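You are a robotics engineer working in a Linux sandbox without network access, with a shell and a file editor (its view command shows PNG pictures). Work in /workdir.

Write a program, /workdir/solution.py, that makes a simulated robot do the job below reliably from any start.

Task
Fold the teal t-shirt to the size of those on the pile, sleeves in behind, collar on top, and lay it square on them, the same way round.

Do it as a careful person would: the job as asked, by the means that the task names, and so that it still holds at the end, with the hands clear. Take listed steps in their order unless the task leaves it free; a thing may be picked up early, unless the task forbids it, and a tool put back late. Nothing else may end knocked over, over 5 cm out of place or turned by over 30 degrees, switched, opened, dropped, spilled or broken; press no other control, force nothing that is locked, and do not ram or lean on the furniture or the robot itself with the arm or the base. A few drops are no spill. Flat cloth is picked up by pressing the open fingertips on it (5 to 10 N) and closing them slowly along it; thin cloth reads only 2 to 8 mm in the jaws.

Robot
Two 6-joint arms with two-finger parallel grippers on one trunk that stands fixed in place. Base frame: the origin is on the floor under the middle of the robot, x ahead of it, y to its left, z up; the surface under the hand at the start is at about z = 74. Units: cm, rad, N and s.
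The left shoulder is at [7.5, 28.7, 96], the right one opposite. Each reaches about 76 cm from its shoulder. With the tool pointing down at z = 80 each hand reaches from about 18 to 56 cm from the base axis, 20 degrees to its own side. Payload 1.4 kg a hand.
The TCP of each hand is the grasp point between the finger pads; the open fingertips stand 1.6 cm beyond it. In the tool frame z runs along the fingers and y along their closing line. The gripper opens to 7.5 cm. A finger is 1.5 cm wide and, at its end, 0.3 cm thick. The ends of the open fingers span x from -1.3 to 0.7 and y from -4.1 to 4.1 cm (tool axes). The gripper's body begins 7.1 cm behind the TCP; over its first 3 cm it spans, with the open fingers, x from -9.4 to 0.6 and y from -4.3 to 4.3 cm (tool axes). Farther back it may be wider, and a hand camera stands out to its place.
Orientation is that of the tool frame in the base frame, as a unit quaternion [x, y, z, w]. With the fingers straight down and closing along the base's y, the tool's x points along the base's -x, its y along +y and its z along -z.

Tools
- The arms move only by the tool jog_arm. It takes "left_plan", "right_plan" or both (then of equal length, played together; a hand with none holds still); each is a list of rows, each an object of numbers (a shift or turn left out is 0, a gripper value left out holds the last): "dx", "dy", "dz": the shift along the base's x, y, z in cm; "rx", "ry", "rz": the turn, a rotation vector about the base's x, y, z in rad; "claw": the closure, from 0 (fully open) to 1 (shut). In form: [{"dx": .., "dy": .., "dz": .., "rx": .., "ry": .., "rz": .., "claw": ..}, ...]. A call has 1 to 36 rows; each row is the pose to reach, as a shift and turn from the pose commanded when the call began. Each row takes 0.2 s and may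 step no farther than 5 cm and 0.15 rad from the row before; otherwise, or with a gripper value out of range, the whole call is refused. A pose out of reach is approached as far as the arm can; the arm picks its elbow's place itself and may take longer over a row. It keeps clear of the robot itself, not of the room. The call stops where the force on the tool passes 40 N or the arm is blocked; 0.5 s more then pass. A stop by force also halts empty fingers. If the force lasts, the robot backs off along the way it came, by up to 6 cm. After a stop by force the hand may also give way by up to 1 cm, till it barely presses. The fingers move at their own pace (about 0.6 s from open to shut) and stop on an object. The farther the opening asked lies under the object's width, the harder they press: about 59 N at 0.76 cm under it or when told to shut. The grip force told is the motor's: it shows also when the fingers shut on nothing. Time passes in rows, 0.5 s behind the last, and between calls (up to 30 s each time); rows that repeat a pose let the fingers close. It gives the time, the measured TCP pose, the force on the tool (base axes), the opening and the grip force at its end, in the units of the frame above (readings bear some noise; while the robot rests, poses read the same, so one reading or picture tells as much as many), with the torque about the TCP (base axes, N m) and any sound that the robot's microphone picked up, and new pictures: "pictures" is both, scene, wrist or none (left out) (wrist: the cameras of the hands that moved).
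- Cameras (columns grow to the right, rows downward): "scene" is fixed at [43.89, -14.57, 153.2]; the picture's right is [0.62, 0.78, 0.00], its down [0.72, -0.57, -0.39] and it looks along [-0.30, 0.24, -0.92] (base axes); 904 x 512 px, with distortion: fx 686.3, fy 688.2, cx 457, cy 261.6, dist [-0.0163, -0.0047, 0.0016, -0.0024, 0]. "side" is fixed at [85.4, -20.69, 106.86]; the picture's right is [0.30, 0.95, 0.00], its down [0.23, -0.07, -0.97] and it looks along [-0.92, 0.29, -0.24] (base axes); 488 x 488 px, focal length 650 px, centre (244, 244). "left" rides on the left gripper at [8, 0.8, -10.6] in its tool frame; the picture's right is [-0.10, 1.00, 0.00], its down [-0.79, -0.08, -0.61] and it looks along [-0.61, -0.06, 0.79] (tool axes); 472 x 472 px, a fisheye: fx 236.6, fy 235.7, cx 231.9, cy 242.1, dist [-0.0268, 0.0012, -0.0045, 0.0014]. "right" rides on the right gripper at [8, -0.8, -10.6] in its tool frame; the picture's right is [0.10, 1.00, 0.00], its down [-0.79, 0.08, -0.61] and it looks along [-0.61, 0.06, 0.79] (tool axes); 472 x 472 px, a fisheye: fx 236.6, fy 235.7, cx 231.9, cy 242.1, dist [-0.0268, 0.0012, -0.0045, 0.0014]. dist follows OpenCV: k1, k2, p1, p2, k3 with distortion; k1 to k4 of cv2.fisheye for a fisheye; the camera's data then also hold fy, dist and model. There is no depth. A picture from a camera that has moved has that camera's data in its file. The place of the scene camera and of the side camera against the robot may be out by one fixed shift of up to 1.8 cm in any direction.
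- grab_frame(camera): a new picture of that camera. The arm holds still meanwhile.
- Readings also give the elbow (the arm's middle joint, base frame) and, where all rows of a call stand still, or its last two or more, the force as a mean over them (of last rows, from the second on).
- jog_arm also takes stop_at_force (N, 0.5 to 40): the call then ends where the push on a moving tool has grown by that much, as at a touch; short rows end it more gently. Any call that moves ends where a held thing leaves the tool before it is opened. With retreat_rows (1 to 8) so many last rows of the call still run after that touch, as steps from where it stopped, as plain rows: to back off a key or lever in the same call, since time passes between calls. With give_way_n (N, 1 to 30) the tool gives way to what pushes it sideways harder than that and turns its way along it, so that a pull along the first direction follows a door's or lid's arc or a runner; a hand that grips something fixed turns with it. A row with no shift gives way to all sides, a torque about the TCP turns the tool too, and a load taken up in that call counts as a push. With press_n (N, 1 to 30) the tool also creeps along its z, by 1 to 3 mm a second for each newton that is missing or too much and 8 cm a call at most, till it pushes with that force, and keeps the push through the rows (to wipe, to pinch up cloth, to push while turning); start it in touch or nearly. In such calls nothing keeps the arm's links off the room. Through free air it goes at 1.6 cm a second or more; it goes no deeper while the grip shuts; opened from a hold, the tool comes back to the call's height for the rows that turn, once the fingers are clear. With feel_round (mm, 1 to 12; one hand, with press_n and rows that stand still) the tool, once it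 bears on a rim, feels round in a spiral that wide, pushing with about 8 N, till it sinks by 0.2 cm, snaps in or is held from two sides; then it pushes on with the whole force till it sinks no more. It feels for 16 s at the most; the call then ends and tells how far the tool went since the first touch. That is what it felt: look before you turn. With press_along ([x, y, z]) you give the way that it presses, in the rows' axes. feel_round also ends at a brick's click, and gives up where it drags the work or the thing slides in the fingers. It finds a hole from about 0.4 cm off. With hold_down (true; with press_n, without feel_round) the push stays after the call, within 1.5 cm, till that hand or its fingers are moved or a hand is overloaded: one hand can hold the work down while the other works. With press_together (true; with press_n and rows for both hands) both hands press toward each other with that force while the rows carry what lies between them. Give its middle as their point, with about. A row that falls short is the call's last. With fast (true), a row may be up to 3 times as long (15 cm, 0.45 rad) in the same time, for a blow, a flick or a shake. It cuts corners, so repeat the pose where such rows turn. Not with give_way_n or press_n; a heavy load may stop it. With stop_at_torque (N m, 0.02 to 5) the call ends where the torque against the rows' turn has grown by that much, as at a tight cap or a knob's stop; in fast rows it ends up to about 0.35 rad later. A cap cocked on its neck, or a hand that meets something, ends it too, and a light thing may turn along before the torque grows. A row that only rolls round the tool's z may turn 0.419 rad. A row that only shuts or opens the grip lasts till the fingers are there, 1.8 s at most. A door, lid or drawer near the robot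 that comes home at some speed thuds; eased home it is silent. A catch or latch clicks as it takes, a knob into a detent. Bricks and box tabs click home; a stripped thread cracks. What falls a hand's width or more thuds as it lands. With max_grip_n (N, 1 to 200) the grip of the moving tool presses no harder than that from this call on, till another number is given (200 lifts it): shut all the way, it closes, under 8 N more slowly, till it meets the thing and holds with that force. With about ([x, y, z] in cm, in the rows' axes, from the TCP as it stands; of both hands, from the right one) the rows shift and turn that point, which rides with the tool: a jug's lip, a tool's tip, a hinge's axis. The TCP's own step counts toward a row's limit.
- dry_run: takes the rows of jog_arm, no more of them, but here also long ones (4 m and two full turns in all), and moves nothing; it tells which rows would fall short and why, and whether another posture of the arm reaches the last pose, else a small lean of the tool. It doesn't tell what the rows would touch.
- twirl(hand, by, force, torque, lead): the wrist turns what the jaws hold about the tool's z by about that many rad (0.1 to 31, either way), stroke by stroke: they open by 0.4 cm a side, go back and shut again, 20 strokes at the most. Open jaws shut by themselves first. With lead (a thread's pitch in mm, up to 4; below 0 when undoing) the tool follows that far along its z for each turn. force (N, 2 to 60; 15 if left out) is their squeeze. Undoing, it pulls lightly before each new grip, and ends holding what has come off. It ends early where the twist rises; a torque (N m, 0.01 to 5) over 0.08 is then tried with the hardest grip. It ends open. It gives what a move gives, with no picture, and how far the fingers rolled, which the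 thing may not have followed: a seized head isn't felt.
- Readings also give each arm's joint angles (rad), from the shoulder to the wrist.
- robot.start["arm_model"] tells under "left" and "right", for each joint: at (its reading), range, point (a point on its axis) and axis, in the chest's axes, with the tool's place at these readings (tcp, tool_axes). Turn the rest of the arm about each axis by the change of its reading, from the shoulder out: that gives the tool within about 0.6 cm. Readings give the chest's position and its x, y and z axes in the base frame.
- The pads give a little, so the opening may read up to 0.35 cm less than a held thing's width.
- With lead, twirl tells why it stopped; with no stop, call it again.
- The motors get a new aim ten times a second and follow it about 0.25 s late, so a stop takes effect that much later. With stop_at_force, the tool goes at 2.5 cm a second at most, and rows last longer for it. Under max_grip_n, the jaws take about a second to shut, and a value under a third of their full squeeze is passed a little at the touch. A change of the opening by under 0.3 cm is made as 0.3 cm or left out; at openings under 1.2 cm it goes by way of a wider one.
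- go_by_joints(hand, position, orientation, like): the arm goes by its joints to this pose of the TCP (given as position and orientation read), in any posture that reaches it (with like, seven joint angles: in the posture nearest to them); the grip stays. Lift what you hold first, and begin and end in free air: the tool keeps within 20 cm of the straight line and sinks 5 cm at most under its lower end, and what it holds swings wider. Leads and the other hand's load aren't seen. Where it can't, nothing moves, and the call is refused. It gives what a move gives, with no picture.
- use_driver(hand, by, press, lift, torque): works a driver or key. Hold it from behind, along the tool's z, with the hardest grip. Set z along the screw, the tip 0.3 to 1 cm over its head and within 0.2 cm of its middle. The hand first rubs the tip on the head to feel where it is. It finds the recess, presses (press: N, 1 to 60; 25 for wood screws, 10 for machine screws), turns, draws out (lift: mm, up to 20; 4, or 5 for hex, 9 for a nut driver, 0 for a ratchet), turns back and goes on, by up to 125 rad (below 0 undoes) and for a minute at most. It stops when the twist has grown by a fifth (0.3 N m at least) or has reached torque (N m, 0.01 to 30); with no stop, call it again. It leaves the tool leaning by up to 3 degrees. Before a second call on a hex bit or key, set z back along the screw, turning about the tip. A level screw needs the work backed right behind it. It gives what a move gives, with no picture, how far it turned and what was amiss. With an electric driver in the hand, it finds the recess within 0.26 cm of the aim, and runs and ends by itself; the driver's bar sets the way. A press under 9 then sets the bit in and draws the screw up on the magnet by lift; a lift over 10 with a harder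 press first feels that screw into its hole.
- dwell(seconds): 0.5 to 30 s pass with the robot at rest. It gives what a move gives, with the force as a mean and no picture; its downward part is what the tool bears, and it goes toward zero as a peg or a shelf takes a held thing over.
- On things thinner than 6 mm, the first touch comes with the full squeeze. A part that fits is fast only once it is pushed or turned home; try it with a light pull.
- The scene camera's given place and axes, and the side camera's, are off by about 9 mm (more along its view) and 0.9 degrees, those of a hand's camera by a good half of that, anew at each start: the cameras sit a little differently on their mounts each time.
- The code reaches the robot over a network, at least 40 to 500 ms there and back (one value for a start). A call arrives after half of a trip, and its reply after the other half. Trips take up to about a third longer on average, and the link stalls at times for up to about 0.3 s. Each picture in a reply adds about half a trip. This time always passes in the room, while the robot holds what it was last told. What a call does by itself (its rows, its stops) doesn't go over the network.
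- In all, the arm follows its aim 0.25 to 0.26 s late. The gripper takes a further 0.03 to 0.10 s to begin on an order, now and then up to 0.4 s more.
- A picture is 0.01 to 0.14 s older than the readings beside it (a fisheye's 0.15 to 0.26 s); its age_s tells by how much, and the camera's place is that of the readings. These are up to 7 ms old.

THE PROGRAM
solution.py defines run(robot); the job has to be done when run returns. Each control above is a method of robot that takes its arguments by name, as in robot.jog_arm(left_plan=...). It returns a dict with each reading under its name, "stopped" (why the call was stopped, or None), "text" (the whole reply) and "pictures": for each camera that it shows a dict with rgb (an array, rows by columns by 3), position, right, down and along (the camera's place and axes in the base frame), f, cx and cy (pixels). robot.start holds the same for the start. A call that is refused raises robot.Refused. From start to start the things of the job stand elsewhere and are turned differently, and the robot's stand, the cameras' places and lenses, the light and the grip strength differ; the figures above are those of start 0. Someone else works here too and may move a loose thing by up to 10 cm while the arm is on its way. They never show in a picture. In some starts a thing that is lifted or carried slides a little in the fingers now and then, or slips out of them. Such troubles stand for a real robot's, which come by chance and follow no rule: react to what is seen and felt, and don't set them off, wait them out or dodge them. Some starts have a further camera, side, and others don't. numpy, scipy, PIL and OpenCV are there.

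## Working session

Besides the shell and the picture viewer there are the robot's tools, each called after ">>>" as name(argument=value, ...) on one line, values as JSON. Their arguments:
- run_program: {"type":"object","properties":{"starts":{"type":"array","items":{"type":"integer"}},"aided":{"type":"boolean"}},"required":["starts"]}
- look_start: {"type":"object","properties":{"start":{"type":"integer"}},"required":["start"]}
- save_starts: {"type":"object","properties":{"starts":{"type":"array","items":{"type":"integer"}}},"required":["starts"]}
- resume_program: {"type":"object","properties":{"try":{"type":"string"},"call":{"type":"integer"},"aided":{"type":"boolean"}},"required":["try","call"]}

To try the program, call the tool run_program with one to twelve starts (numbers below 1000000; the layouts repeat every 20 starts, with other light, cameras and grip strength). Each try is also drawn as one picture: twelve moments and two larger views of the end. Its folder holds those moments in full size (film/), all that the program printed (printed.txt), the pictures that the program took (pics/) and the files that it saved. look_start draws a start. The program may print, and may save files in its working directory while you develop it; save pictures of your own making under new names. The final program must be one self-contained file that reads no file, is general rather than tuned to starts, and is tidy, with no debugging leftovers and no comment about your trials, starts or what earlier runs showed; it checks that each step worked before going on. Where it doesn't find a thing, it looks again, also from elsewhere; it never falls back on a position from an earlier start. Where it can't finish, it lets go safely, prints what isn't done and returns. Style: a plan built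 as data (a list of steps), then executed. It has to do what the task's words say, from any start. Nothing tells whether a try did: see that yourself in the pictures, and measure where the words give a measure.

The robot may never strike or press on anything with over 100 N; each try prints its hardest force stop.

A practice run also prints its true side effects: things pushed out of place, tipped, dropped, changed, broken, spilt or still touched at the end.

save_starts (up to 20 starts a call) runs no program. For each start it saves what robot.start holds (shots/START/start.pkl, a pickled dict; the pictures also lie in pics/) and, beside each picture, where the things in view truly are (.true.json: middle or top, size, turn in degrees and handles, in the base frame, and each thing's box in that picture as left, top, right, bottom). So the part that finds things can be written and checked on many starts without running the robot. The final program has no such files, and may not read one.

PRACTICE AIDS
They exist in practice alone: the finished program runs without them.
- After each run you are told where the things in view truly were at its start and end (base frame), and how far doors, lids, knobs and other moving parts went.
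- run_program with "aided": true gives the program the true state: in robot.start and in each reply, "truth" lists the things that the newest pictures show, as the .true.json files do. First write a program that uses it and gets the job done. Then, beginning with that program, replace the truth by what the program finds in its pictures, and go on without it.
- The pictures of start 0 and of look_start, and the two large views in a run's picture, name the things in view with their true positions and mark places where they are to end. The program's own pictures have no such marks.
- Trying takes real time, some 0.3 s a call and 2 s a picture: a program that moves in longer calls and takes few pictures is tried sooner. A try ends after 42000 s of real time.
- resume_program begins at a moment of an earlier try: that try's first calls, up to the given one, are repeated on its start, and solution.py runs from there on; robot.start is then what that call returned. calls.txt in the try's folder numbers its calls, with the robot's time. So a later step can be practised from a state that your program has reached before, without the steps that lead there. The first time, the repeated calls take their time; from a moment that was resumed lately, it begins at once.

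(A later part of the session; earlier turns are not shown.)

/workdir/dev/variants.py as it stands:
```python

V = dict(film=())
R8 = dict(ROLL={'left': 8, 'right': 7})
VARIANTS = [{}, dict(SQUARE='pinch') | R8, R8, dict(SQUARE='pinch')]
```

```bash
cd /workdir && wc -l src/* dev/variants.py dev/harness.py && cat src/a_head.py src/b_view.py
```

```text
   61 src/a_head.py
  149 src/b_view.py
  273 src/c_arm.py
  128 src/d_shape.py
  562 src/e_job.py
    4 dev/variants.py
   60 dev/harness.py
 1237 total
"""Fold the teal t-shirt and lay it on the pile.

Lengths are in cm in the robot's base frame, angles in degrees unless noted.
"""
import re
from contextlib import suppress
from functools import partial
from typing import Callable, NamedTuple

import cv2
import numpy as np
from scipy.optimize import least_squares
from scipy.spatial import cKDTree
from scipy.spatial.transform import Rotation

HANDS = ("left", "right")
TABLE = 74.0                # height of the table top
OPEN = 7.5                  # widest opening of a gripper
TIP = 1.6                   # the fingertips stand this far beyond the TCP


class Trouble(Exception):
    """A step did not work."""


class PastMending(Trouble):
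    """A step did not work, and another try cannot put that right."""


class OutOfReach(Trouble):
    """An arm cannot get there."""


def unit(vector):
    return np.asarray(vector, float) / np.linalg.norm(vector)


def at(xy, z):
    return np.array([xy[0], xy[1], z], float)


def bearing(vector):
    return float(np.degrees(np.arctan2(vector[1], vector[0])))


def wrap(angle):
    return (angle + 180) % 360 - 180


def toward(angle):
    return np.array([np.cos(np.radians(angle)), np.sin(np.radians(angle))])


def turn_matrix(vector):
    return cv2.Rodrigues(np.asarray(vector, float))[0]


def turn_vector(matrix):
    return Rotation.from_matrix(matrix).as_rotvec()


# ------------------------------------------------------------------ cameras

MAP_ORIGIN = np.array([8.0, -66.0])     # the table as a picture from above:
MAP_SIZE = (300, 460)                   # columns run along x, rows along y
MAP_SCALE = 4.0                         # pixels per cm
MAP_XY = MAP_ORIGIN + np.stack(np.meshgrid(*map(np.arange, MAP_SIZE)), -1) / MAP_SCALE


def tealness(rgb):
    """About 3.5 on the teal shirt and -1 on the table; a colour cast shifts both alike."""
    red, green, blue = np.moveaxis(rgb.astype(np.float32), -1, 0)
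    return np.where(blue < 1.35 * green + 5, (green - red) / (green + red + 30) / 0.085, 0)


def teal(colours, seen):
    """Which pixels of a map show the teal shirt."""
    value = tealness(colours) * seen
    return value > max(1, np.percentile(np.r_[value[value > 1], 0], 85) - 3)


def yellowness(rgb):
    """Over 1 on the top shirt of the pile, but not on its print."""
    red, green, blue = np.moveaxis(rgb.astype(np.float32), -1, 0)
    return np.where((red > 0.9 * green) & (green > 0.64 * red), (green - blue) / (green + blue + 40) / 0.22, 0)


class View:
    """A picture of a hand's fisheye camera, with the tool's pose as it was read."""

    def __init__(self, picture, tcp, tool, opening):
        self.rgb = np.asarray(picture["rgb"])
        self.focal = np.array([picture["f"], picture.get("fy", picture["f"])])
        self.centre = np.array([picture["cx"], picture["cy"]])
        self.dist = np.asarray(picture["dist"], float)
        self.axes = np.array([picture[name] for name in ("right", "down", "along")], float)
        self.place = np.array(picture["position"], float)
        self.tcp, self.tool, self.opening = tcp, tool, opening
        self.edges, self.lengths = self.room_edges()

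    def stretch(self, angle):
        return 1 + sum(k * angle ** (2 * i + 2) for i, k in enumerate(self.dist[:4]))

    def pixels(self, points):
        local = (points - self.place) @ self.axes.T
        radius = np.hypot(local[..., 0], local[..., 1]) + 1e-9
        angle = np.minimum(np.arctan2(radius, local[..., 2]), 1.4)
        return self.centre + self.focal * local[..., :2] * (angle * self.stretch(angle) / radius)[..., None]

    def rays(self, pixels):
        flat = (pixels - self.centre) / self.focal
        radius = np.linalg.norm(flat, axis=-1, keepdims=True) + 1e-9
        angle = radius
        for _ in range(5):
            angle = radius / self.stretch(angle)
        return np.concatenate([flat / radius * np.sin(angle), np.cos(angle)], -1) @ self.axes

    def clear(self, rays, margin=0.35):
        """Which rays lie in the picture's circle and pass by the hand's own gripper."""
        local, eye = rays @ self.tool, (self.place - self.tcp) @ self.tool
        reach = eye[0] / np.maximum(-local[..., 0], 1e-3)
        side, depth = np.abs(eye[1] + reach * local[..., 1]), eye[2] + reach * local[..., 2]
        shut = (OPEN - self.opening) / 2
        outer = np.interp(depth, [-9.0, -8.8, -6.5, -4.8, -0.5, 2.3], [1.8, 4.2, 6.6, 6.6, 4.9, 4.2])
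        inner = np.interp(depth, [-5.9, -5.7, 0.0, 2.3], [-9.0, 2.5, 3.4, 3.9])
        hidden = ((depth < 2.3 + margin) & (side > inner - shut - margin)
                  & (side < outer - shut * (depth > -6.5) + margin))
        return ~hidden & (rays @ self.axes[2] > np.cos(1.06))

    def fingertip(self, guess):
        """The pixel of the dark finger's point near a guessed pixel."""
        column, row = np.round(guess).astype(int)
        patch = cv2.GaussianBlur(self.rgb[row - 26:row + 40, column - 26:column + 27, 1], (0, 0), 0.6)
        patch = cv2.resize(patch, None, fx=3, fy=3, interpolation=cv2.INTER_CUBIC).astype(float)
        dark, light = np.percentile(patch[-30:], 15), np.percentile(patch[:90], 30)
        count, labels = cv2.connectedComponents((patch <= dark + 0.4 * abs(light - dark)).astype(np.uint8))
        rows, columns = np.nonzero(labels == 1 + np.bincount(labels[-1], minlength=count)[1:].argmax())
        point = [columns[rows < rows.min() + 6].mean(), rows.min()]
        return np.array([column - 26, row - 26]) + (np.array(point) - 1) / 3

    def mount(self):
        """The camera's place in the tool frame, from where it sees the open fingertips; or None."""
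        half = self.opening / 2 + 0.15
        tips = self.tcp + np.array([[0.65, -half, TIP], [0.65, half, TIP]]) @ self.tool.T
        rays = self.rays(np.array([self.fingertip(guess) for guess in self.pixels(tips)]))
        across = [np.eye(3) - np.outer(ray, ray) for ray in rays]
        place = np.linalg.solve(across[0] + across[1], across[0] @ tips[0] + across[1] @ tips[1])
        if np.linalg.norm(across[0] @ (tips[0] - place)) > 0.09 or np.linalg.norm(place - self.place) > 2.2:
            return None
        return (place - self.tcp) @ self.tool

    def room_edges(self):
        """Rays to both ends of the straight edges that belong to neither gripper nor shirts."""
        grey = cv2.GaussianBlur(cv2.cvtColor(self.rgb, cv2.COLOR_RGB2GRAY).astype(np.float32), (0, 0), 0.9)
        found = cv2.createLineSegmentDetector(cv2.LSD_REFINE_STD, 1.0).detect(np.uint8(np.sqrt(grey * 255)))[0]
        ends = np.zeros((0, 2, 2)) if found is None else found.reshape(-1, 2, 2).astype(float)
        length = np.linalg.norm(ends[:, 0] - ends[:, 1], axis=1)
        middle = ends.mean(1)
        cloth = cv2.dilate(np.uint8(tealness(cv2.blur(self.rgb, (5, 5))) > 2), np.ones((15, 15)))
        column, row = np.clip(middle.astype(int), 0, np.array(grey.shape[::-1]) - 1).T
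        keep = (length > 9) & self.clear(self.rays(middle), 1.2) & (cloth[row, column] == 0)
        return self.rays(ends[keep]), length[keep]

    def tilt(self, guess, spread):
        """The turn (a rotation vector) that makes the room's edges run along the base's axes.

        It is sought within about `spread` degrees of the guess. Also gives how well it is known.
        """
        normals = np.cross(self.edges[:, 0], self.edges[:, 1])
        normals /= np.linalg.norm(normals, axis=1, keepdims=True)
        middles = self.edges.sum(1) / np.linalg.norm(self.edges.sum(1), axis=1, keepdims=True)
        lever = np.sqrt(np.maximum(1 - middles ** 2, 0.05))
        noise = (np.radians(0.25) + 0.25 / self.lengths)[:, None]
        prior = np.radians(spread) ** -2

        steps = np.radians(spread) * np.linspace(-2.1, 2.1, 13)
        trials = np.stack(np.meshgrid(steps, steps, steps), -1).reshape(-1, 3)
        miss = np.abs(normals @ Rotation.from_rotvec(guess + trials).as_matrix().transpose(0, 2, 1)) / lever
        votes = np.exp(-(miss.min(2) / (noise[:, 0] + np.radians(0.8))) ** 2) @ self.lengths
        turn = guess + trials[np.argmax((votes + 1) * (1 - 0.02 * prior * (trials ** 2).sum(1)))]

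        for slack in np.radians([1.0, 0.7, 0.5, 0.3, 0.15, 0, 0, 0]):
            turned = normals @ turn_matrix(turn).T
            miss = turned / lever
            weight = (noise + slack) ** -2 / (1 + (miss / (1.5 * (noise + slack))) ** 2) ** 2
            weight *= np.abs(miss) == np.abs(miss).min(1, keepdims=True)
            hessian, slope = prior * np.eye(3), prior * (turn - guess)
            for axis in range(3):
                rate = np.cross(turned, np.eye(3)[axis]) / lever[:, [axis]]
                hessian += (rate * weight[:, [axis]]).T @ rate
                slope += rate.T @ (weight[:, axis] * miss[:, axis])
            turn = turn - np.linalg.solve(hessian, slope)
        return turn, np.sqrt(np.diag(np.linalg.inv(hessian)))

    def put_right(self, shift, turn, mount):
        """Shift and turn the tool's pose as read, and set the camera on its true mount."""
        self.tcp = self.tcp + shift
        self.tool, self.axes = turn_matrix(turn) @ self.tool, self.axes @ turn_matrix(turn).T
        self.place = self.tcp + self.tool @ mount

    def from_above(self, height):
        """The map's colours as if all lay at this height, and which of its pixels are in sight."""
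        points = np.dstack([MAP_XY, np.full(MAP_XY.shape[:2], height)])
        pixels = self.pixels(points).astype(np.float32)
        rays = (points - self.place) / np.linalg.norm(points - self.place, axis=-1, keepdims=True)
        inside = (pixels > 1).all(-1) & (pixels < np.array(self.rgb.shape[1::-1]) - 2).all(-1)
        colours = cv2.remap(self.rgb, pixels[..., 0], pixels[..., 1], cv2.INTER_LINEAR)
        return colours, inside & self.clear(rays)
```

```bash
cd /workdir && cat src/c_arm.py src/d_shape.py
```

```text
# ------------------------------------------------------------------ arms

class Goal(NamedTuple):
    """Where the point between the fingertips is to be, and what the hand does there."""
    tip: np.ndarray
    tool: np.ndarray
    opening: float
    push: float = 0.0       # N, downward

    def moved(self, shift, **changes):
        return self._replace(tip=self.tip + shift, **changes)


def pointing(yaw, lean=0.0, heading=None):
    """The tool's axes. At yaw 0 the fingers close along y; they lean out toward the heading."""
    hinge = at(toward((yaw if heading is None else heading) - 90), 0)
    return turn_matrix(np.radians(lean) * hinge) @ turn_matrix([0, 0, np.radians(yaw)]) @ np.diag([-1.0, 1, -1])


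def between(first, second, part):
    turn = turn_matrix(part * turn_vector(second.tool @ first.tool.T))
    return Goal(first.tip + part * (second.tip - first.tip), turn @ first.tool,
                second.opening, first.push + part * (second.push - first.push))


class Arm:
    """One arm: its kinematics, its joints' friction and what its camera tells of its readings' errors."""

    JOINTS = [0, 1, 3, 4, 5, 6]
    LAG_UP = np.array([0.005, 0.021, 0.014, 0.027, 0.019, 0.02])     # rad that a joint trails its aim
    LAG_DOWN = np.array([0.005, 0.030, 0.021, 0.027, 0.019, 0.02])
    STIFFNESS = np.array([8000, 8000, 8000, 1000, 1000, 1000])       # N cm / rad
    BENT = 1.05                                                      # rad; a straighter elbow is not accurate
    OFF_JOINTS = [0, 3, 4, 5]                                        # whose readings may be off
    ERROR_SPREAD = np.radians([0.4, 3.0, 1.5, 2.5, 0.5, 0.5])        # of these, and of the camera's tilt
    DROOP = 0.04                                                     # rad that the wrist gives under a level tool

    def __init__(self, name, start):
        self.name = name
        model = {key: np.array(value, float) for key, value in start["arm_model"][name].items()}
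        chest, axes = np.array(start["chest position"], float), np.array(start["chest axes"], float)
        self.zero, self.limits = model["at"][self.JOINTS], model["range"][self.JOINTS] + [0.012, -0.012]
        self.limits[2, 0] = 0.36                                     # never a straight elbow
        self.points = chest + model["point"][self.JOINTS] @ axes
        self.axes = np.array([unit(axis) for axis in model["axis"][self.JOINTS] @ axes])
        self.home = chest + model["tcp"] @ axes, Rotation.from_matrix((model["tool_axes"] @ axes).T).as_matrix()
        self.mounts, self.tilts, self.errors, self.zeroed = [], [], np.zeros(6), np.zeros((3, 6))
        self.ahead = self.solve(Goal(at(self.points[0] + [30, 0, 0], TABLE + 10), pointing(0), 0), self.zero)[0]
        self.zeroed = self.forward(self.ahead)[2]
        self.read(start)
        self.rest()

    def read(self, reply):
        self.tcp = np.array(reply[self.name + "_position"], float)
        self.tool = Rotation.from_quat(reply[self.name + "_orientation"]).as_matrix()
        self.opening = float(reply[self.name + "_grip_width"])
        self.force = np.array(reply[self.name + "_wrist_force"], float)
        self.joints = np.array(reply[self.name + "_joint angles"], float)[self.JOINTS]

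    def rest(self):
        """Take it that the arm aims at where it stands."""
        self.aim, self.lag = (self.tcp, self.tool), np.zeros(6)
        self.goal = Goal(*self.truly(self.joints)[:2], 0.0 if self.opening < 1 else self.opening)

    def forward(self, joints):
        """The TCP, the tool's axes, and how both go with each joint."""
        turn, shift, points, axes = np.eye(3), np.zeros(3), [], []
        for point, axis, angle in zip(self.points, self.axes, joints - self.zero):
            points.append(turn @ point + shift)
            axes.append(turn @ axis)
            turn = turn @ turn_matrix(axis * angle)
            shift = points[-1] - turn @ point
        tcp = turn @ self.home[0] + shift
        return tcp, turn @ self.home[1], np.cross(axes, tcp - points).T, np.array(axes).T

    def truly(self, joints):
        """As forward, but for the fingertips and with the errors of the readings put right.

        The wrist's errors turn the tool; they also shift it, except where the arm points straight ahead.
        """
        tcp, tool, moves, turns = self.forward(joints)
        lean = tool[:2, 2] @ unit((tcp - self.points[0])[:2])
        tcp = tcp + (moves - self.zeroed)[:, 3:] @ self.errors[1:4] + moves[:, 3] * self.DROOP * lean
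        tool = turn_matrix(turns[:, self.OFF_JOINTS] @ self.errors[:4]) @ tool
        return tcp + TIP * tool[:, 2], tool, moves, turns

    def solve(self, goal, joints):
        """The joint readings at which the hand is truly at the goal, and by how many cm and degrees it misses."""
        low, high = self.limits[:, 0] + self.LAG_DOWN, self.limits[:, 1] - self.LAG_UP
        for _ in range(40):
            tip, tool, moves, turns = self.truly(joints)
            miss = np.r_[goal.tip - tip, 5 * turn_vector(goal.tool @ tool.T)]
            rates = np.vstack([moves, 5 * turns])
            step = np.linalg.solve(rates.T @ rates + 0.3 * np.eye(6), rates.T @ miss)
            rates[:, ((joints <= low) & (step < 0)) | ((joints >= high) & (step > 0))] = 0
            step = np.linalg.solve(rates.T @ rates + 0.3 * np.eye(6), rates.T @ miss)
            joints = np.clip(joints + step * min(1, 0.3 / (np.abs(step).max() + 1e-9)), low, high)
            if np.abs(step).max() < 3e-4:
                break
        return joints, np.linalg.norm(miss[:3]), np.degrees(np.linalg.norm(miss[3:]) / 5)

    def reachable(self, goal):
        joints, miss, twist = self.solve(goal, self.ahead)
        if miss > 0.2 or twist > 1.5 or joints[2] < 0.7 * self.BENT:
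            raise OutOfReach(f"the {self.name} hand cannot reach {np.round(goal.tip)}")
        return goal

    def upright(self, tip, yaw, opening, lean=0):
        """A goal with level fingertips, turned and leaning no more than it takes to reach the place."""
        out = bearing(tip - self.points[0])
        way = np.sign((out - yaw + 180) % 360 - 180)
        for more, turn in sorted(((more, turn) for more in range(0, 41 - lean, 4) for turn in range(0, 41, 10)),
                                 key=lambda pair: pair[0] + 0.8 * pair[1]):
            goal = Goal(tip, pointing(yaw + way * turn, lean + more), opening)
            joints, miss, twist = self.solve(goal, self.ahead)
            if miss < 0.2 and twist < 1.5 and joints[2] > self.BENT:
                return goal
        raise OutOfReach(f"the {self.name} hand cannot reach {np.round(tip)}")

    def leaning(self, tip, yaw, least=0, most=45, heading=None):
        """A goal for shut fingers, leaning (out from the shoulder) no more than it takes to reach the place."""
        out, joints = bearing(tip - self.points[0]) if heading is None else heading, self.ahead
        for lean in range(int(least), most + 1, 5):
            goal = Goal(tip, pointing(yaw, lean, out), 0.0)
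            joints, miss, twist = self.solve(goal, joints)
            if miss < 0.2 and twist < 1.5 and joints[2] > self.BENT - lean / 130:
                return goal
        raise OutOfReach(f"the {self.name} hand cannot reach {np.round(tip)}")

    def aims(self, goals):
        """The poses to command, so that the soft, sticking joints bring the hand through these goals.

        Also gives by how much the joints trail their aim at the end.
        """
        joints, moved, lag, result = self.joints, self.joints, self.lag, []
        for goal in goals:
            joints = self.solve(goal, joints)[0]
            going = np.abs(joints - moved) > 0.003
            lag = np.where(going, np.where(joints > moved, self.LAG_UP, -self.LAG_DOWN), lag)
            moved = np.where(going, joints, moved)
            press = -goal.push * self.forward(joints)[2][2] / self.STIFFNESS
            result.append((*self.forward(np.clip(joints + lag + press, *self.limits.T))[:2], goal.opening))
        return result, lag

    def plan(self, aims):
        """Aims as the rows of a call."""
        return [dict(zip(("dx", "dy", "dz", "rx", "ry", "rz", "claw"), map(float, (
            *(tcp - self.aim[0]), *turn_vector(tool @ self.aim[1].T), np.clip(1 - opening / OPEN, 0, 1)))))
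            for tcp, tool, opening in aims]

    def view(self, picture, strict=False):
        """The picture with its true pose; it also improves what is known of the arm's errors.

        If strict, gives None where the room's edges do not agree with the pose.
        """
        view = View(picture, self.tcp, self.tool, self.opening)
        mount = view.mount() if self.opening > 3 else None
        if mount is not None:
            self.mounts.append(mount)
        _, tool, _, turns = self.forward(self.joints)
        rates = np.c_[turns[:, self.OFF_JOINTS], tool[:, :2]]
        tilt, doubt = view.tilt(np.zeros(3), 3.5)
        if strict and len(self.tilts) > 1 and (np.abs(tilt - rates @ self.errors) > np.radians(1.6) + 2 * doubt).any():
            return None
        self.tilts.append((rates, tilt, doubt))
        design, seen, doubt = (np.concatenate(part) for part in zip(*self.tilts))
        doubt = np.radians(0.3) + 2 * doubt
        for tolerance in (99, 3, 1.5, 1.5):
            weight = doubt ** -2 / (1 + ((design @ self.errors - seen) / (tolerance * doubt)) ** 2)
            self.errors = np.linalg.solve((design.T * weight) @ design + np.diag(self.ERROR_SPREAD ** -2),
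                                          (design.T * weight) @ seen)
        mount = np.median(self.mounts, 0) if self.mounts else (view.place - view.tcp) @ view.tool
        tip, true_tool = self.truly(self.joints)[:2]
        shift = tip - TIP * true_tool[:, 2] - self.forward(self.joints)[0]
        view.put_right(shift, view.tilt(rates @ self.errors, 0.3)[0], mount)
        return view


class Hands:
    """Moves both arms along paths of goals."""

    def __init__(self, robot):
        self.robot = robot
        self.arms = {name: Arm(name, robot.start) for name in HANDS}

    def __getitem__(self, name):
        return self.arms[name]

    def in_steps(self, paths, last, step, turn):
        """The paths from these goals on, the hands in step, by about so many cm and rad at a time."""
        fine, last = {name: [] for name in paths}, dict(last)
        for goals in zip(*paths.values()):
            count = max(max(np.linalg.norm(goal.tip - last[name].tip) / step,
                            np.linalg.norm(turn_vector(goal.tool @ last[name].tool.T)) / turn, 1)
                        for name, goal in zip(paths, goals))
            count = int(np.ceil(count - 0.05))
            for name, goal in zip(paths, goals):
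                fine[name] += [between(last[name], goal, (i + 1) / count) for i in range(count)]
                last[name] = goal
        return fine

    def move(self, paths, step=3.5, wait=0):
        """Go through the goals of each path, by about `step` cm a row."""
        fine = self.in_steps(paths, {name: self[name].goal for name in paths}, step, 0.115)
        aims, lags = zip(*(self[name].aims(goals + goals[-1:] * wait) for name, goals in fine.items()))
        rows, short = [dict(zip(paths, row)) for row in zip(*aims)], 0
        while rows:
            rows = self.in_rows(rows)
            done, gap = self.jog(rows[:36])
            rows, short = rows[done:], short + (gap > 0)
            if gap > 3 or short > 5:
                raise OutOfReach("a move fell short")
        for (name, goals), lag in zip(paths.items(), lags):
            self[name].goal, self[name].lag = goals[-1], lag

    def in_rows(self, aims):
        """The rows of (TCP, tool, opening) for each hand, with no step longer than the robot takes."""
        last, rows = {name: self[name].aim for name in aims[0]}, []
        for row in aims:
            steps = {name: (tcp - last[name][0], turn_vector(tool @ last[name][1].T), opening)
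                     for name, (tcp, tool, opening) in row.items()}
            count = 1 + int(max(max(np.linalg.norm(shift) / 4.95, np.linalg.norm(turn) / 0.147)
                                for shift, turn, _ in steps.values()))
            for part in np.arange(1, count + 1) / count:
                rows.append({name: (last[name][0] + part * shift, turn_matrix(part * turn) @ last[name][1], opening)
                             for name, (shift, turn, opening) in steps.items()})
            last = row
        return rows

    def jog(self, rows):
        """One call. Gives how many rows it took, and by how many cm the last of them fell short."""
        plans = {name + "_plan": self[name].plan([row[name] for row in rows]) for name in rows[0]}
        try:
            reply = self.robot.jog_arm(**plans)
        except self.robot.Refused as refusal:
            raise Trouble(f"a move was refused: {refusal}") from refusal
        short = [(int(row), float(gap) + 0.01)
                 for row, gap in re.findall(r"\(row (\d+):.*?short by ([\d.]+) cm", reply["text"])]
        short and note("short", text=[line for line in reply["text"].splitlines() if "approached" in line])
        for name, arm in self.arms.items():
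            arm.read(reply)
            if name in rows[0]:
                arm.aim = rows[-1][name][:2]
                if short or reply["stopped"]:
                    arm.rest()
        if reply["stopped"]:
            raise Trouble(f"a move was stopped: {reply['stopped']}")
        return max(short, default=(len(rows), 0))

    def can_do(self, paths):
        """Whether the arms can go through these goals without meeting each other or the body."""
        fine = self.in_steps(paths, {name: goals[0] for name, goals in paths.items()}, 6.5, 0.4)
        aims = {name: self[name].aims(goals)[0] for name, goals in fine.items()}
        for first in range(0, min(map(len, aims.values())), 36):
            text = self.robot.dry_run(**{name + "_plan": self[name].plan(aims[name][first:first + 36])
                                         for name in paths})["text"]
            note("dry", text=text[:400])
            if "fall short" in text:
                return False
        return True

    def view(self, name):
        """A picture of that hand's camera, taken when the wrist has come to rest."""
        for strict in (True, True, False):
            view = self[name].view(self.robot.grab_frame(camera=name)["pictures"][name], strict)
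            if view:
                return view
            note("retake")
            reply = self.robot.dwell(seconds=0.5)
            for arm in self.arms.values():
                arm.read(reply)


# ------------------------------------------------------------------ shapes

class Frame(NamedTuple):
    """Flat coordinates on a garment: s runs along the angle, t to the right of it."""
    origin: np.ndarray
    angle: float

    def axes(self):
        return np.array([toward(self.angle), toward(self.angle - 90)])

    def point(self, s, t):
        return self.origin + np.array([s, t]) @ self.axes()

    def local(self, points):
        return (points - self.origin) @ self.axes().T


class Outline:
    """A patch on the map."""

    def __init__(self, contour, mask, seen):
        self.mask = cv2.drawContours(np.zeros(seen.shape, np.uint8), [contour], 0, 1, -1) > 0
        holes = cv2.findContours(np.uint8(self.mask & (mask == 0)), cv2.RETR_EXTERNAL, cv2.CHAIN_APPROX_NONE)[0]
        hole = max(holes, key=cv2.contourArea, default=np.zeros((0, 1, 2), np.int32))
        self.print = MAP_ORIGIN + hole[:, 0] / MAP_SCALE
        self.points = MAP_ORIGIN + contour[:, 0] / MAP_SCALE
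        self.area = self.mask.sum() / MAP_SCALE ** 2
        self.centre = MAP_XY[self.mask].mean(0)
        cut_off = cv2.dilate(np.uint8(~seen), np.ones((5, 5)), borderValue=1)[contour[:, 0, 1], contour[:, 0, 0]] > 0
        self.hidden = cut_off.mean()
        self.edge = self.points[~cut_off]

    @classmethod
    def all_of(cls, mask, seen):
        """The patches of the mask, the largest first."""
        mask = cv2.morphologyEx(np.uint8(mask & seen), cv2.MORPH_OPEN, np.ones((3, 3)))
        contours = cv2.findContours(mask, cv2.RETR_EXTERNAL, cv2.CHAIN_APPROX_NONE)[0]
        return [cls(contour, mask, seen) for contour in sorted(contours, key=cv2.contourArea, reverse=True)
                if cv2.contourArea(contour) > 20 * MAP_SCALE ** 2]

    def hull_sides(self):
        """The straight sides of the convex hull, as pairs of ends, anticlockwise."""
        hull = cv2.approxPolyDP(cv2.convexHull(np.float32(self.points)), 0.45, True)[:, 0].astype(float)
        return list(zip(hull, np.roll(hull, -1, 0)))

    def box(self, angle):
        """The rectangle of the outline, turned about by the angle: its middle as a frame, its length and width."""
        best = None
        for trial in angle + np.arange(-44, 45, 1.0):
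            local = Frame(self.centre, trial).local(self.points)
            low, high = np.percentile(local, [4, 96], axis=0)
            misfit = np.minimum(np.abs(np.c_[local - low, local - high]).min(1), 1.5).mean()
            if best is None or misfit < best[0]:
                best = misfit, Frame(Frame(self.centre, trial).point(*(low + high) / 2), trial), *(high - low)
        return best[1:]


def corner(local, s, t):
    """The point that lies farthest in the direction (s, t)."""
    return local[np.argmax(local @ [s, t])]


def fit_line(points, angle):
    """A frame along the line through most of the points, pointing about along the angle."""
    dx, dy, x, y = cv2.fitLine(np.float32(points), cv2.DIST_HUBER, 0.2, 0.01, 0.01)[:, 0]
    return Frame(np.array([x, y], float), angle + (bearing([dx, dy]) - angle + 90) % 180 - 90)


def free_depth(colours, seen, shirt):
    """From which x to which x the table is clear in front of the robot."""
    colours = cv2.blur(colours, (3, 3)).astype(float) + 4
    tint, light = np.log(colours[..., 0] / colours[..., 2]), colours[..., 1]
    near = cv2.dilate(np.uint8(shirt.mask), np.ones((9, 9))) > 0
    ring = (cv2.dilate(np.uint8(shirt.mask), np.ones((33, 33))) > 0) & ~near & seen
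    bare = (np.abs(tint - np.median(tint[ring]) - 0.1) < 0.42) & (light > 0.3 * np.median(light[ring]))
    band = seen & (np.abs(MAP_XY[..., 1]) < 17)
    taken = ((~bare & ~near & band).sum(0) > 0.3 * band.sum(0)) | (band.sum(0) < 40)
    xs = MAP_XY[0, :, 0]
    return (xs[taken & (xs < shirt.centre[0])].max(initial=xs[0]),
            xs[taken & (xs > shirt.centre[0])].min(initial=xs[-1]))


def find_shirt(colours, seen, farthest):
    patches = Outline.all_of(teal(colours, seen) & (MAP_XY[..., 0] < farthest + 3.5), seen)
    return patches[0] if patches and patches[0].area > 150 else None


def find_pile(colours, seen):
    """The yellow patch that is a rectangle and bears a print."""
    for patch in Outline.all_of(yellowness(colours) > 1, seen):
        if 250 < patch.area < 500 and patch.area > 0.85 * np.prod(cv2.minAreaRect(np.float32(patch.points))[1]):
            if print_on(patch, colours) is not None:
                return patch
    return None


def print_on(patch, colours):
    """The middle of the round, orange print on a yellow patch, or None."""
    inner = cv2.erode(np.uint8(patch.mask), np.ones((13, 13))) > 0
    redness = cv2.GaussianBlur((colours[..., 0] + 1.0) / (colours[..., 1] + 1.0), (0, 0), 1.5)
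    for spot in Outline.all_of(redness > np.percentile(redness[inner], [40, 93]).mean(), inner):
        if spot.area > 0.8 * np.pi * cv2.minEnclosingCircle(np.float32(spot.points))[1] ** 2:
            return spot.centre
    return None


def slip_of(view, outline, spot, height):
    """By how much a hand above the spot is truly off from where it is taken to be, against the outline.

    Also gives the share of the edges near the spot that do not agree with the outline.
    """
    colours, seen = view.from_above(height)
    edge = np.concatenate([patch.edge for patch in Outline.all_of(teal(colours, seen), seen)] + [np.zeros((0, 2))])
    edge = edge[np.linalg.norm(edge - spot[:2], axis=1) < 16][::2]
    if len(edge) < 15:
        return np.zeros(3), 1.0
    known, rays = cKDTree(np.r_[outline.points, outline.print]), (edge - view.place[:2]) / (view.place[2] - spot[2])
    weights = np.exp(-(np.linalg.norm(edge - spot[:2], axis=1) / 12) ** 2)

    def gaps(slip):
        return known.query(edge + slip[:2] + rays * slip[2])[0]

    trials = [np.array([x, y, 0.0]) for x in range(-5, 6) for y in range(-5, 6)]
    guess = min(trials, key=lambda slip: np.minimum(gaps(slip), 1.5) @ weights + 0.2 * np.linalg.norm(slip))
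    slip = least_squares(lambda slip: np.r_[weights * gaps(slip), slip * [0.15, 0.15, 0.5]], guess + 0.05,
                         bounds=([-6, -6, -1.5], [6, 6, 1.5]), loss="soft_l1", f_scale=0.25).x
    return slip, float((gaps(slip) > 1.0) @ weights / weights.sum())
```

```bash
cd /workdir && sed -n 1,290p src/e_job.py
```

```text
# ------------------------------------------------------------------ the job

UP = np.array([0, 0, 1.0])
SIDES = {"left": -1, "right": 1}    # on which side of the shirt each hand holds it
PILE_TOP = TABLE + 4.2
PRESS = 7.0                         # N on the fingertips while they pinch
TOLERANCE = 2.5                     # of the folded shirt's size and edges against the pile's

LEFT_PARKED = Goal(np.array([33.0, 36, 93]), pointing(-30, 5), OPEN)
SHIRT_VIEWS = [Goal(np.array([30.0, -3, 101]), pointing(5, 22), OPEN),
               Goal(np.array([36.0, -7, 99]), pointing(22, 22), OPEN),
               Goal(np.array([36.0, -14, 99]), pointing(0, 22), OPEN)]
FOLDED_VIEWS = [Goal(np.array([32.0, -1, 99]), pointing(5, 13), OPEN),
                Goal(np.array([28.0, -8, 101]), pointing(0, 10), OPEN)] + SHIRT_VIEWS
PILE_VIEWS = [Goal(np.array([34.0, -37, 99]), pointing(0, 15), OPEN),
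              Goal(np.array([38.0, -30, 100]), pointing(-10, 22), OPEN),
              Goal(np.array([30.0, -44, 100]), pointing(0, 14), OPEN),
              Goal(np.array([30.0, -22, 100]), pointing(0, 14), OPEN)]

# Coming down on the cloth: height, share of the press.
DESCENT = [(2.5, 0), (1.5, 0), (0.8, 0), (0.3, 0), (-0.1, 0), (-0.1, 0.33), (-0.1, 0.67), (-0.1, 1)]
# Letting go, so that the held end falls over forward: how far on, height.
BRUSH = [(0.5, 0), (1.2, 0), (2.0, 0.2), (3.5, 0.8), (2.5, 9)]
# Laying the shirt out, for the near hem corner and the near shoulder: ahead of the near edge's place, height, lean.
LAYING = {"left": [(18.8, 24, 25), (26.8, 39.5, 50), (26.8, 39.5, 50), (24.8, 31, 40), (6.8, 16.5, 10),
                   (-3.6, 5.4, 0), (-0.45, 3.9, 0), (1.7, 1.8, 0)],
          "right": [(21.1, 23, 25), (29.1, 38.5, 50), (29.1, 38.5, 50), (27.1, 28, 40), (9.1, 11.5, 10),
                    (3.1, 3, 0), (2.4, 2, 0), (2.1, 1.6, 0)]}
FAR_FOLD = {"left": 19.8, "right": 18.4}    # how far from the near edge the hem and the sleeve are folded over
# Bringing the shoulders over: short of their place, height, share of the turning over, share of the last pose.
OVER = [(24, 17, 0.35, 0), (16.2, 17, 0.57, 0), (9.5, 11, 0.75, 0.3), (2.9, 5, 0.92, 0.8), (0, 2.8, 1, 1)]
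LAND_LEAN = {"left": 20, "right": -13}
HALF_OVER, DRIFT, SPREAD = 1.4, 0.5, {'left': 0.1, 'right': 0.5}
HOLD = {"left": (1.7, 2.4), "right": (1.9, 2.3)}    # where it is carried: in from the hem, in from the side
HEM_SLACK = {"left": 0.7, "right": 0.0}
# Ways to carry it, the best first: how much farther in the left hand pinches; how the hands point as they
# lay it down (heading of the left, lean of the right); yaw and lean of each hand as it pinches.
CARRY_WAYS = [(inward, *landing, *hands) for inward in (0, 1.2) for landing in ((-38, 48), (-55, 32)) for hands in (
    ((-160, 28), (-15, 24)), ((-160, 18), (-15, 24)), ((-170, 20), (-10, 28)), ((-145, 20), (-25, 28)))]
# Letting go on the pile: forward, outward, height.
SLIP_OUT = [(0, 0.5, 0), (0.2, 1.5, 0), (0.5, 2.5, 0.5), (0.5, 2.8, 9)]
SLIP_OPEN = 3.5
AHEAD, ASIDE, SWAY, TAUT, TWIST, ROLL = 1.0, -0.3, 0, 1.2, -4.5, {'left': 4, 'right': 4}
LANDING = [(1, 0.97, 1), (0.68, 0.83, 1), (0.38, 0.62, 0.6), (0.18, 0.43, 0.3), (0.1, 0.2, 0.1)]
BACK, RELEASE = 2, 2.2
SQUARE, SQUARE_PRESS, SHOULDER = "press", 5.0, np.array([1.0, 0.7])
PUSH_HEIGHT, PUSH_LEANS = 0.9, [(4,), (15,)]


def require(condition, fault, kind=Trouble):
    if not condition:
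        raise kind(fault)


def above(frame):
    """A station from which to look down on a folded shirt."""
    return Goal(at(np.clip(frame.origin - [5, 0], [28, -46], [40, -10]), 100), pointing(0, 14), OPEN)


def glide(start, end, part):
    """A frame on the arc from one frame to the other."""
    turn, chord = end.angle - start.angle, end.origin - start.origin
    way = np.linalg.norm(chord) * toward(bearing(chord) + (part - 1) * turn / 2)
    return Frame(start.origin + part * way, start.angle + part * turn)


def arch(start, end, rise):
    """Goals from one place over to the other, as high as the cloth in the hand allows."""
    return [between(start, end, part).moved(UP * rise * (1 - abs(2 * part - 1) ** 1.5))
            for part in np.linspace(0, 1, 9)[1:]]


def brushed(path, way, opening=3.5):
    """The path, and then goals that open the fingers and brush the held end over, along the way."""
    return path + [path[-1].moved(at(far * way, high), opening=opening) for far, high in BRUSH]


def crossed(arm, tip, yaw, turned=0.0, more=0.0):
    """A goal for a hand that holds one of two corners side by side: the hands lean past each other.

    The more the corners have turned from lying along x to lying along y, the less that is needed.
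    """
    out = (tip - arm.points[0])[:2]
    if arm.name == "left":
        least = more + np.interp(np.linalg.norm(out), [30, 58], [30, 48 - 10 * turned])
        return arm.leaning(tip, yaw, least, 70, min(bearing(out), -65 - 1.1 * more))
    return arm.leaning(tip, yaw, more + 28 * (1 - turned), 60, 78 + turned * (bearing(out) - 78))


class Job:
    """What is known of the scene, and the steps of the work with their checks."""

    def __init__(self, robot):
        self.hands = Hands(robot)
        for name in HANDS:
            if name in robot.start["pictures"]:
                self.hands[name].view(robot.start["pictures"][name])
        self.room = -np.inf, np.inf     # from which x to which x the table is clear
        self.seen = None                # the last map: its colours, and what of it was in sight
        self.shirt = None               # the shirt's outline
        self.pile = self.size = None    # a frame from the pile's middle toward its collar; its length and width
        self.hem = None                 # a frame from the middle of the hem, before it was covered; its width
        self.home = None                # that frame before the pile was slid
        self.beneath = None             # that frame in the shirt's, once the shirt hides the pile

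    # -------------------------------------------------------------- looking

    def survey(self, what, find, height, stations):
        """Look from one station after another till the whole thing is in sight."""
        colours, seen = np.zeros(MAP_XY.shape[:2] + (3,), np.uint8), np.zeros(MAP_XY.shape[:2], bool)
        found = None
        for station in stations:
            self.hands.move({"left": [LEFT_PARKED], "right": [station]}, step=4.5, wait=1)
            new, sight = self.hands.view("right").from_above(height)
            kept = seen & (bool(found) | ~sight)
            colours, seen = np.where(kept[..., None], colours, new), kept | sight
            found = find(colours, seen)
            if found and found.hidden < 0.01:
                break
        require(found and found.hidden < 0.1, f"the {what} is not in sight")
        self.seen = colours, seen
        return found

    def look_at_shirt(self, height, stations):
        self.shirt = self.survey("shirt", partial(find_shirt, farthest=self.room[1]), height, stations)

    def look_at_pile(self):
        stations = ([above(self.pile)] if self.pile else []) + PILE_VIEWS
        if self.beneath:
            self.look_at_shirt(PILE_TOP + 0.9, stations)
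            box = self.shirt.box(self.pile.angle)[0]
            self.pile = Frame(box.point(*self.beneath.origin), box.angle + self.beneath.angle)
        else:
            outline = self.survey("pile", find_pile, PILE_TOP - 1.2, stations)
            box, *size = outline.box(bearing(outline.centre - print_on(outline, self.seen[0])))
            self.pile, self.size = Frame(box.point(0.6, -0.15), box.angle - 1.3), np.array(size) + [1.2, 0.8]
        note("pile", pile=self.pile, size=self.size)

    def shirt_frame(self):
        """A frame along the shirt's folded near edge, from the collar toward the hem, and the outline in it."""
        s, t = Frame(self.shirt.centre, 90).local(self.shirt.points).T
        edge = fit_line(self.shirt.points[(s > s.min() + 7) & (s < s.max() - 4) & (t < 0)], 90)
        frame = Frame(edge.point(edge.local(self.shirt.points)[:, 0].min(), 0), edge.angle)
        return frame, frame.local(self.shirt.points)

    def collar_end(self):
        """A frame from the foot of the halved shirt's print, and places across it where the chest ends too soon."""
        box = self.shirt.box(90)[0]
        frame = Frame(box.point(box.local(self.shirt.print)[:, 0].min(), 0), box.angle)
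        s, t = frame.local(self.shirt.points).T
        places = np.linspace(-7, 7, 8)
        ends = np.array([s[np.abs(t - place) < 0.8].max(initial=0) for place in places])
        note("collar", ends=ends)
        return frame, places[ends < 13.6]

    # -------------------------------------------------------------- handling

    def first_possible(self, plan, choices, pinching=True):
        """The paths of the first choice that the arms can follow."""
        for choice in choices:
            try:
                paths = plan(*choice)
            except OutOfReach:
                note("unreachable", choice=choice)
                continue
            if self.hands.can_do({name: [path[0].moved(6 * UP), path[0]._replace(push=PRESS)] * pinching + path
                                  for name, path in paths.items()}):
                note("chosen", choice=choice)
                return paths
        raise OutOfReach("the arms cannot get there together")

    def aim_at(self, grips, height):
        """Look at these places on the shirt from close above. Gives the shift that puts each hand right."""
        self.hands.move({name: [goal.moved(6 * UP)] for name, goal in grips.items()}, step=4.5, wait=1)
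        shifts = {}
        for name, goal in grips.items():
            slip, doubt = slip_of(self.hands.view(name), self.shirt, goal.tip, height)
            note("slip", name=name, slip=slip, doubt=doubt, goal=goal)
            require(doubt < 0.55 and np.linalg.norm(slip[:2]) < 3.5, "the shirt is not where it was seen")
            shifts[name] = at(-slip, 0)
        return shifts

    def press(self, grips, force):
        """Come down on the cloth from close above, till the fingertips press on it."""
        self.hands.move({name: [goal.moved(z * UP, push=part * force) for z, part in DESCENT]
                         for name, goal in grips.items()}, step=2.0)
        for _ in range(4):
            light = [name for name in grips if self.hands[name].force[2] < force]
            if light:
                self.hands.move({name: [self.hands[name].goal.moved(-0.4 * UP)] for name in light})

    def pinch(self, grips):
        """Press the open fingertips on the cloth and shut them."""
        self.press(grips, PRESS)
        self.hands.move({name: [self.hands[name].goal._replace(opening=0.0)] for name in grips}, wait=1)
        note("held", widths={name: self.hands[name].opening for name in grips})
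        require(all(self.hands[name].opening > 0.07 for name in grips), "the fingers shut on nothing")

    def handle(self, paths, height, legs):
        """Pinch the cloth at the first goal of each path, and follow the rest in legs of (goals, cm a row).

        The last leg lets go. If the cloth slips or a hand is stopped before, what is still held is laid down:
        where it was, or, in the last leg but one, where it was to go.
        """
        shifts = self.aim_at({name: path[0] for name, path in paths.items()}, height)
        paths = {name: [goal.moved(shifts[name]) for goal in path] for name, path in paths.items()}
        self.pinch({name: path[0] for name, path in paths.items()})
        done = 1
        for left_over, (count, step) in zip(range(len(legs) - 1, -1, -1), legs):
            try:
                self.hands.move({name: path[done:done + count] for name, path in paths.items()}, step)
            except Trouble:
                if left_over == 1:
                    self.hands.move({name: path[done + count - 1:] for name, path in paths.items()})
                elif left_over:
                    self.hands.move({name: path[done - 1:0:-1] + [path[0].moved(2 * UP, opening=0.0)]
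                                     for name, path in paths.items()})
                raise
            done += count

    def clear_hands(self):
        """Open the hands where they are, and lift them."""
        goals = {name: self.hands[name].goal for name in HANDS}
        goals = {name: goal._replace(opening=max(goal.opening, 3.5), push=0.0) for name, goal in goals.items()}
        with suppress(Trouble):
            self.hands.move({name: [goal, goal, goal.moved(UP * max(TABLE + 15 - goal.tip[2], 0))]
                             for name, goal in goals.items()})

    def push_pile(self, end):
        """Push the pile's side with the flat of the right hand's fingers, till its frame is there."""
        arm, start, turn = self.hands["right"], self.pile, end.angle - self.pile.angle
        along, across = Frame(start.origin, start.angle + turn / 2).local(end.origin)
        side, half = -np.sign(across), self.size[1] / 2
        s = np.clip(side * (half * along / across + 90 * np.radians(turn) / abs(across)), -6.2, 6.2)

        def goal(lean, part, gap, z):
            frame = glide(start, end, part)
            tip, out = at(frame.point(s, side * (half + 0.6 + gap)), TABLE + z), frame.angle - 90 * side
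            for forward in np.radians(np.arange(0, 41, 2)):
                tool = turn_matrix(forward * at(frame.axes()[1], 0)) @ pointing(out, lean, out + 180)
                opening = 0.8 / max(np.sin(forward), 0.8 / OPEN)    # both fingers have to stay low
                with suppress(OutOfReach):
                    return arm.reachable(Goal(tip + UP * np.sin(forward) * opening / 2, tool, opening))
            raise OutOfReach("the right hand cannot reach the pile's side")

        stages = [(0, 3, 10), (0, 3, 1.9), (0, 1.5, 1.4)]
        stages += [(part, 0, PUSH_HEIGHT) for part in np.linspace(0, 1, 2 + int(abs(across) / 3))]
        stages += [(1, 2.5, 1.8), (1, 3, 11)]
        path = self.first_possible(lambda lean: {"right": [goal(lean, *stage) for stage in stages]},
                                   PUSH_LEANS, pinching=False)["right"]
        self.home = self.home or start
        note("push", start=start, end=end, s=s, openings=[goal.opening for goal in path])
        self.hands.move({"right": path[:2]}, step=4)
        self.hands.move({"right": path[2:]}, step=1.5)
        self.pile = end

    def slide_pile(self, misfit):
        """Push the pile sideways along arcs, as long as that makes the misfit of its frame much less."""
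        for _ in range(3):
            self.look_at_pile()
            origin, angle = self.pile
            ends = [(abs(far) + 0.2 * abs(turn) + 0.3 * abs(drift),
                     Frame(origin + far * toward(angle + turn / 2 + 90 + drift), angle + turn))
                    for far in range(-28, 29) for drift in range(-10, 11, 5) for turn in range(-60, 61, 4)
                    if abs(far) > 1 and abs(9.5 * np.tan(np.radians(drift)) + 90 * np.radians(turn) / abs(far)) < 9]
            end = min(ends, key=lambda end: end[0] + 8 * misfit(end[1]))[1]
            note("handy", now=self.pile, bad=misfit(self.pile), end=end, then=misfit(end))
            if misfit(self.pile) < misfit(end) + 1.5:
                return
            self.push_pile(end)
        self.look_at_pile()

    # -------------------------------------------------------------- the steps and their checks

    def find_things(self):
        self.look_at_pile()
        self.look_at_shirt(TABLE + 1, SHIRT_VIEWS)
        self.room = free_depth(*self.seen, self.shirt)
        self.hands.view("left")

    def check_found(self):
        require(self.pile and self.shirt, "the shirt or the pile is not in sight")

    def lay_out(self):
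        """Lift the shirt by its near shoulder and hem corner; lay it flat, with the near side folded in."""
        first, second = max(self.shirt.hull_sides(), key=lambda side: np.linalg.norm(side[1] - side[0]))
        on_fold = np.abs(Frame(first, bearing(second - first)).local(self.shirt.points)[:, 1]) < 0.8
        fold = fit_line(self.shirt.points[on_fold], 90)
        local = fold.local(self.shirt.points)
        hem = corner(local[local[:, 0] > local[:, 0].max() - 8], 1, 1)
```

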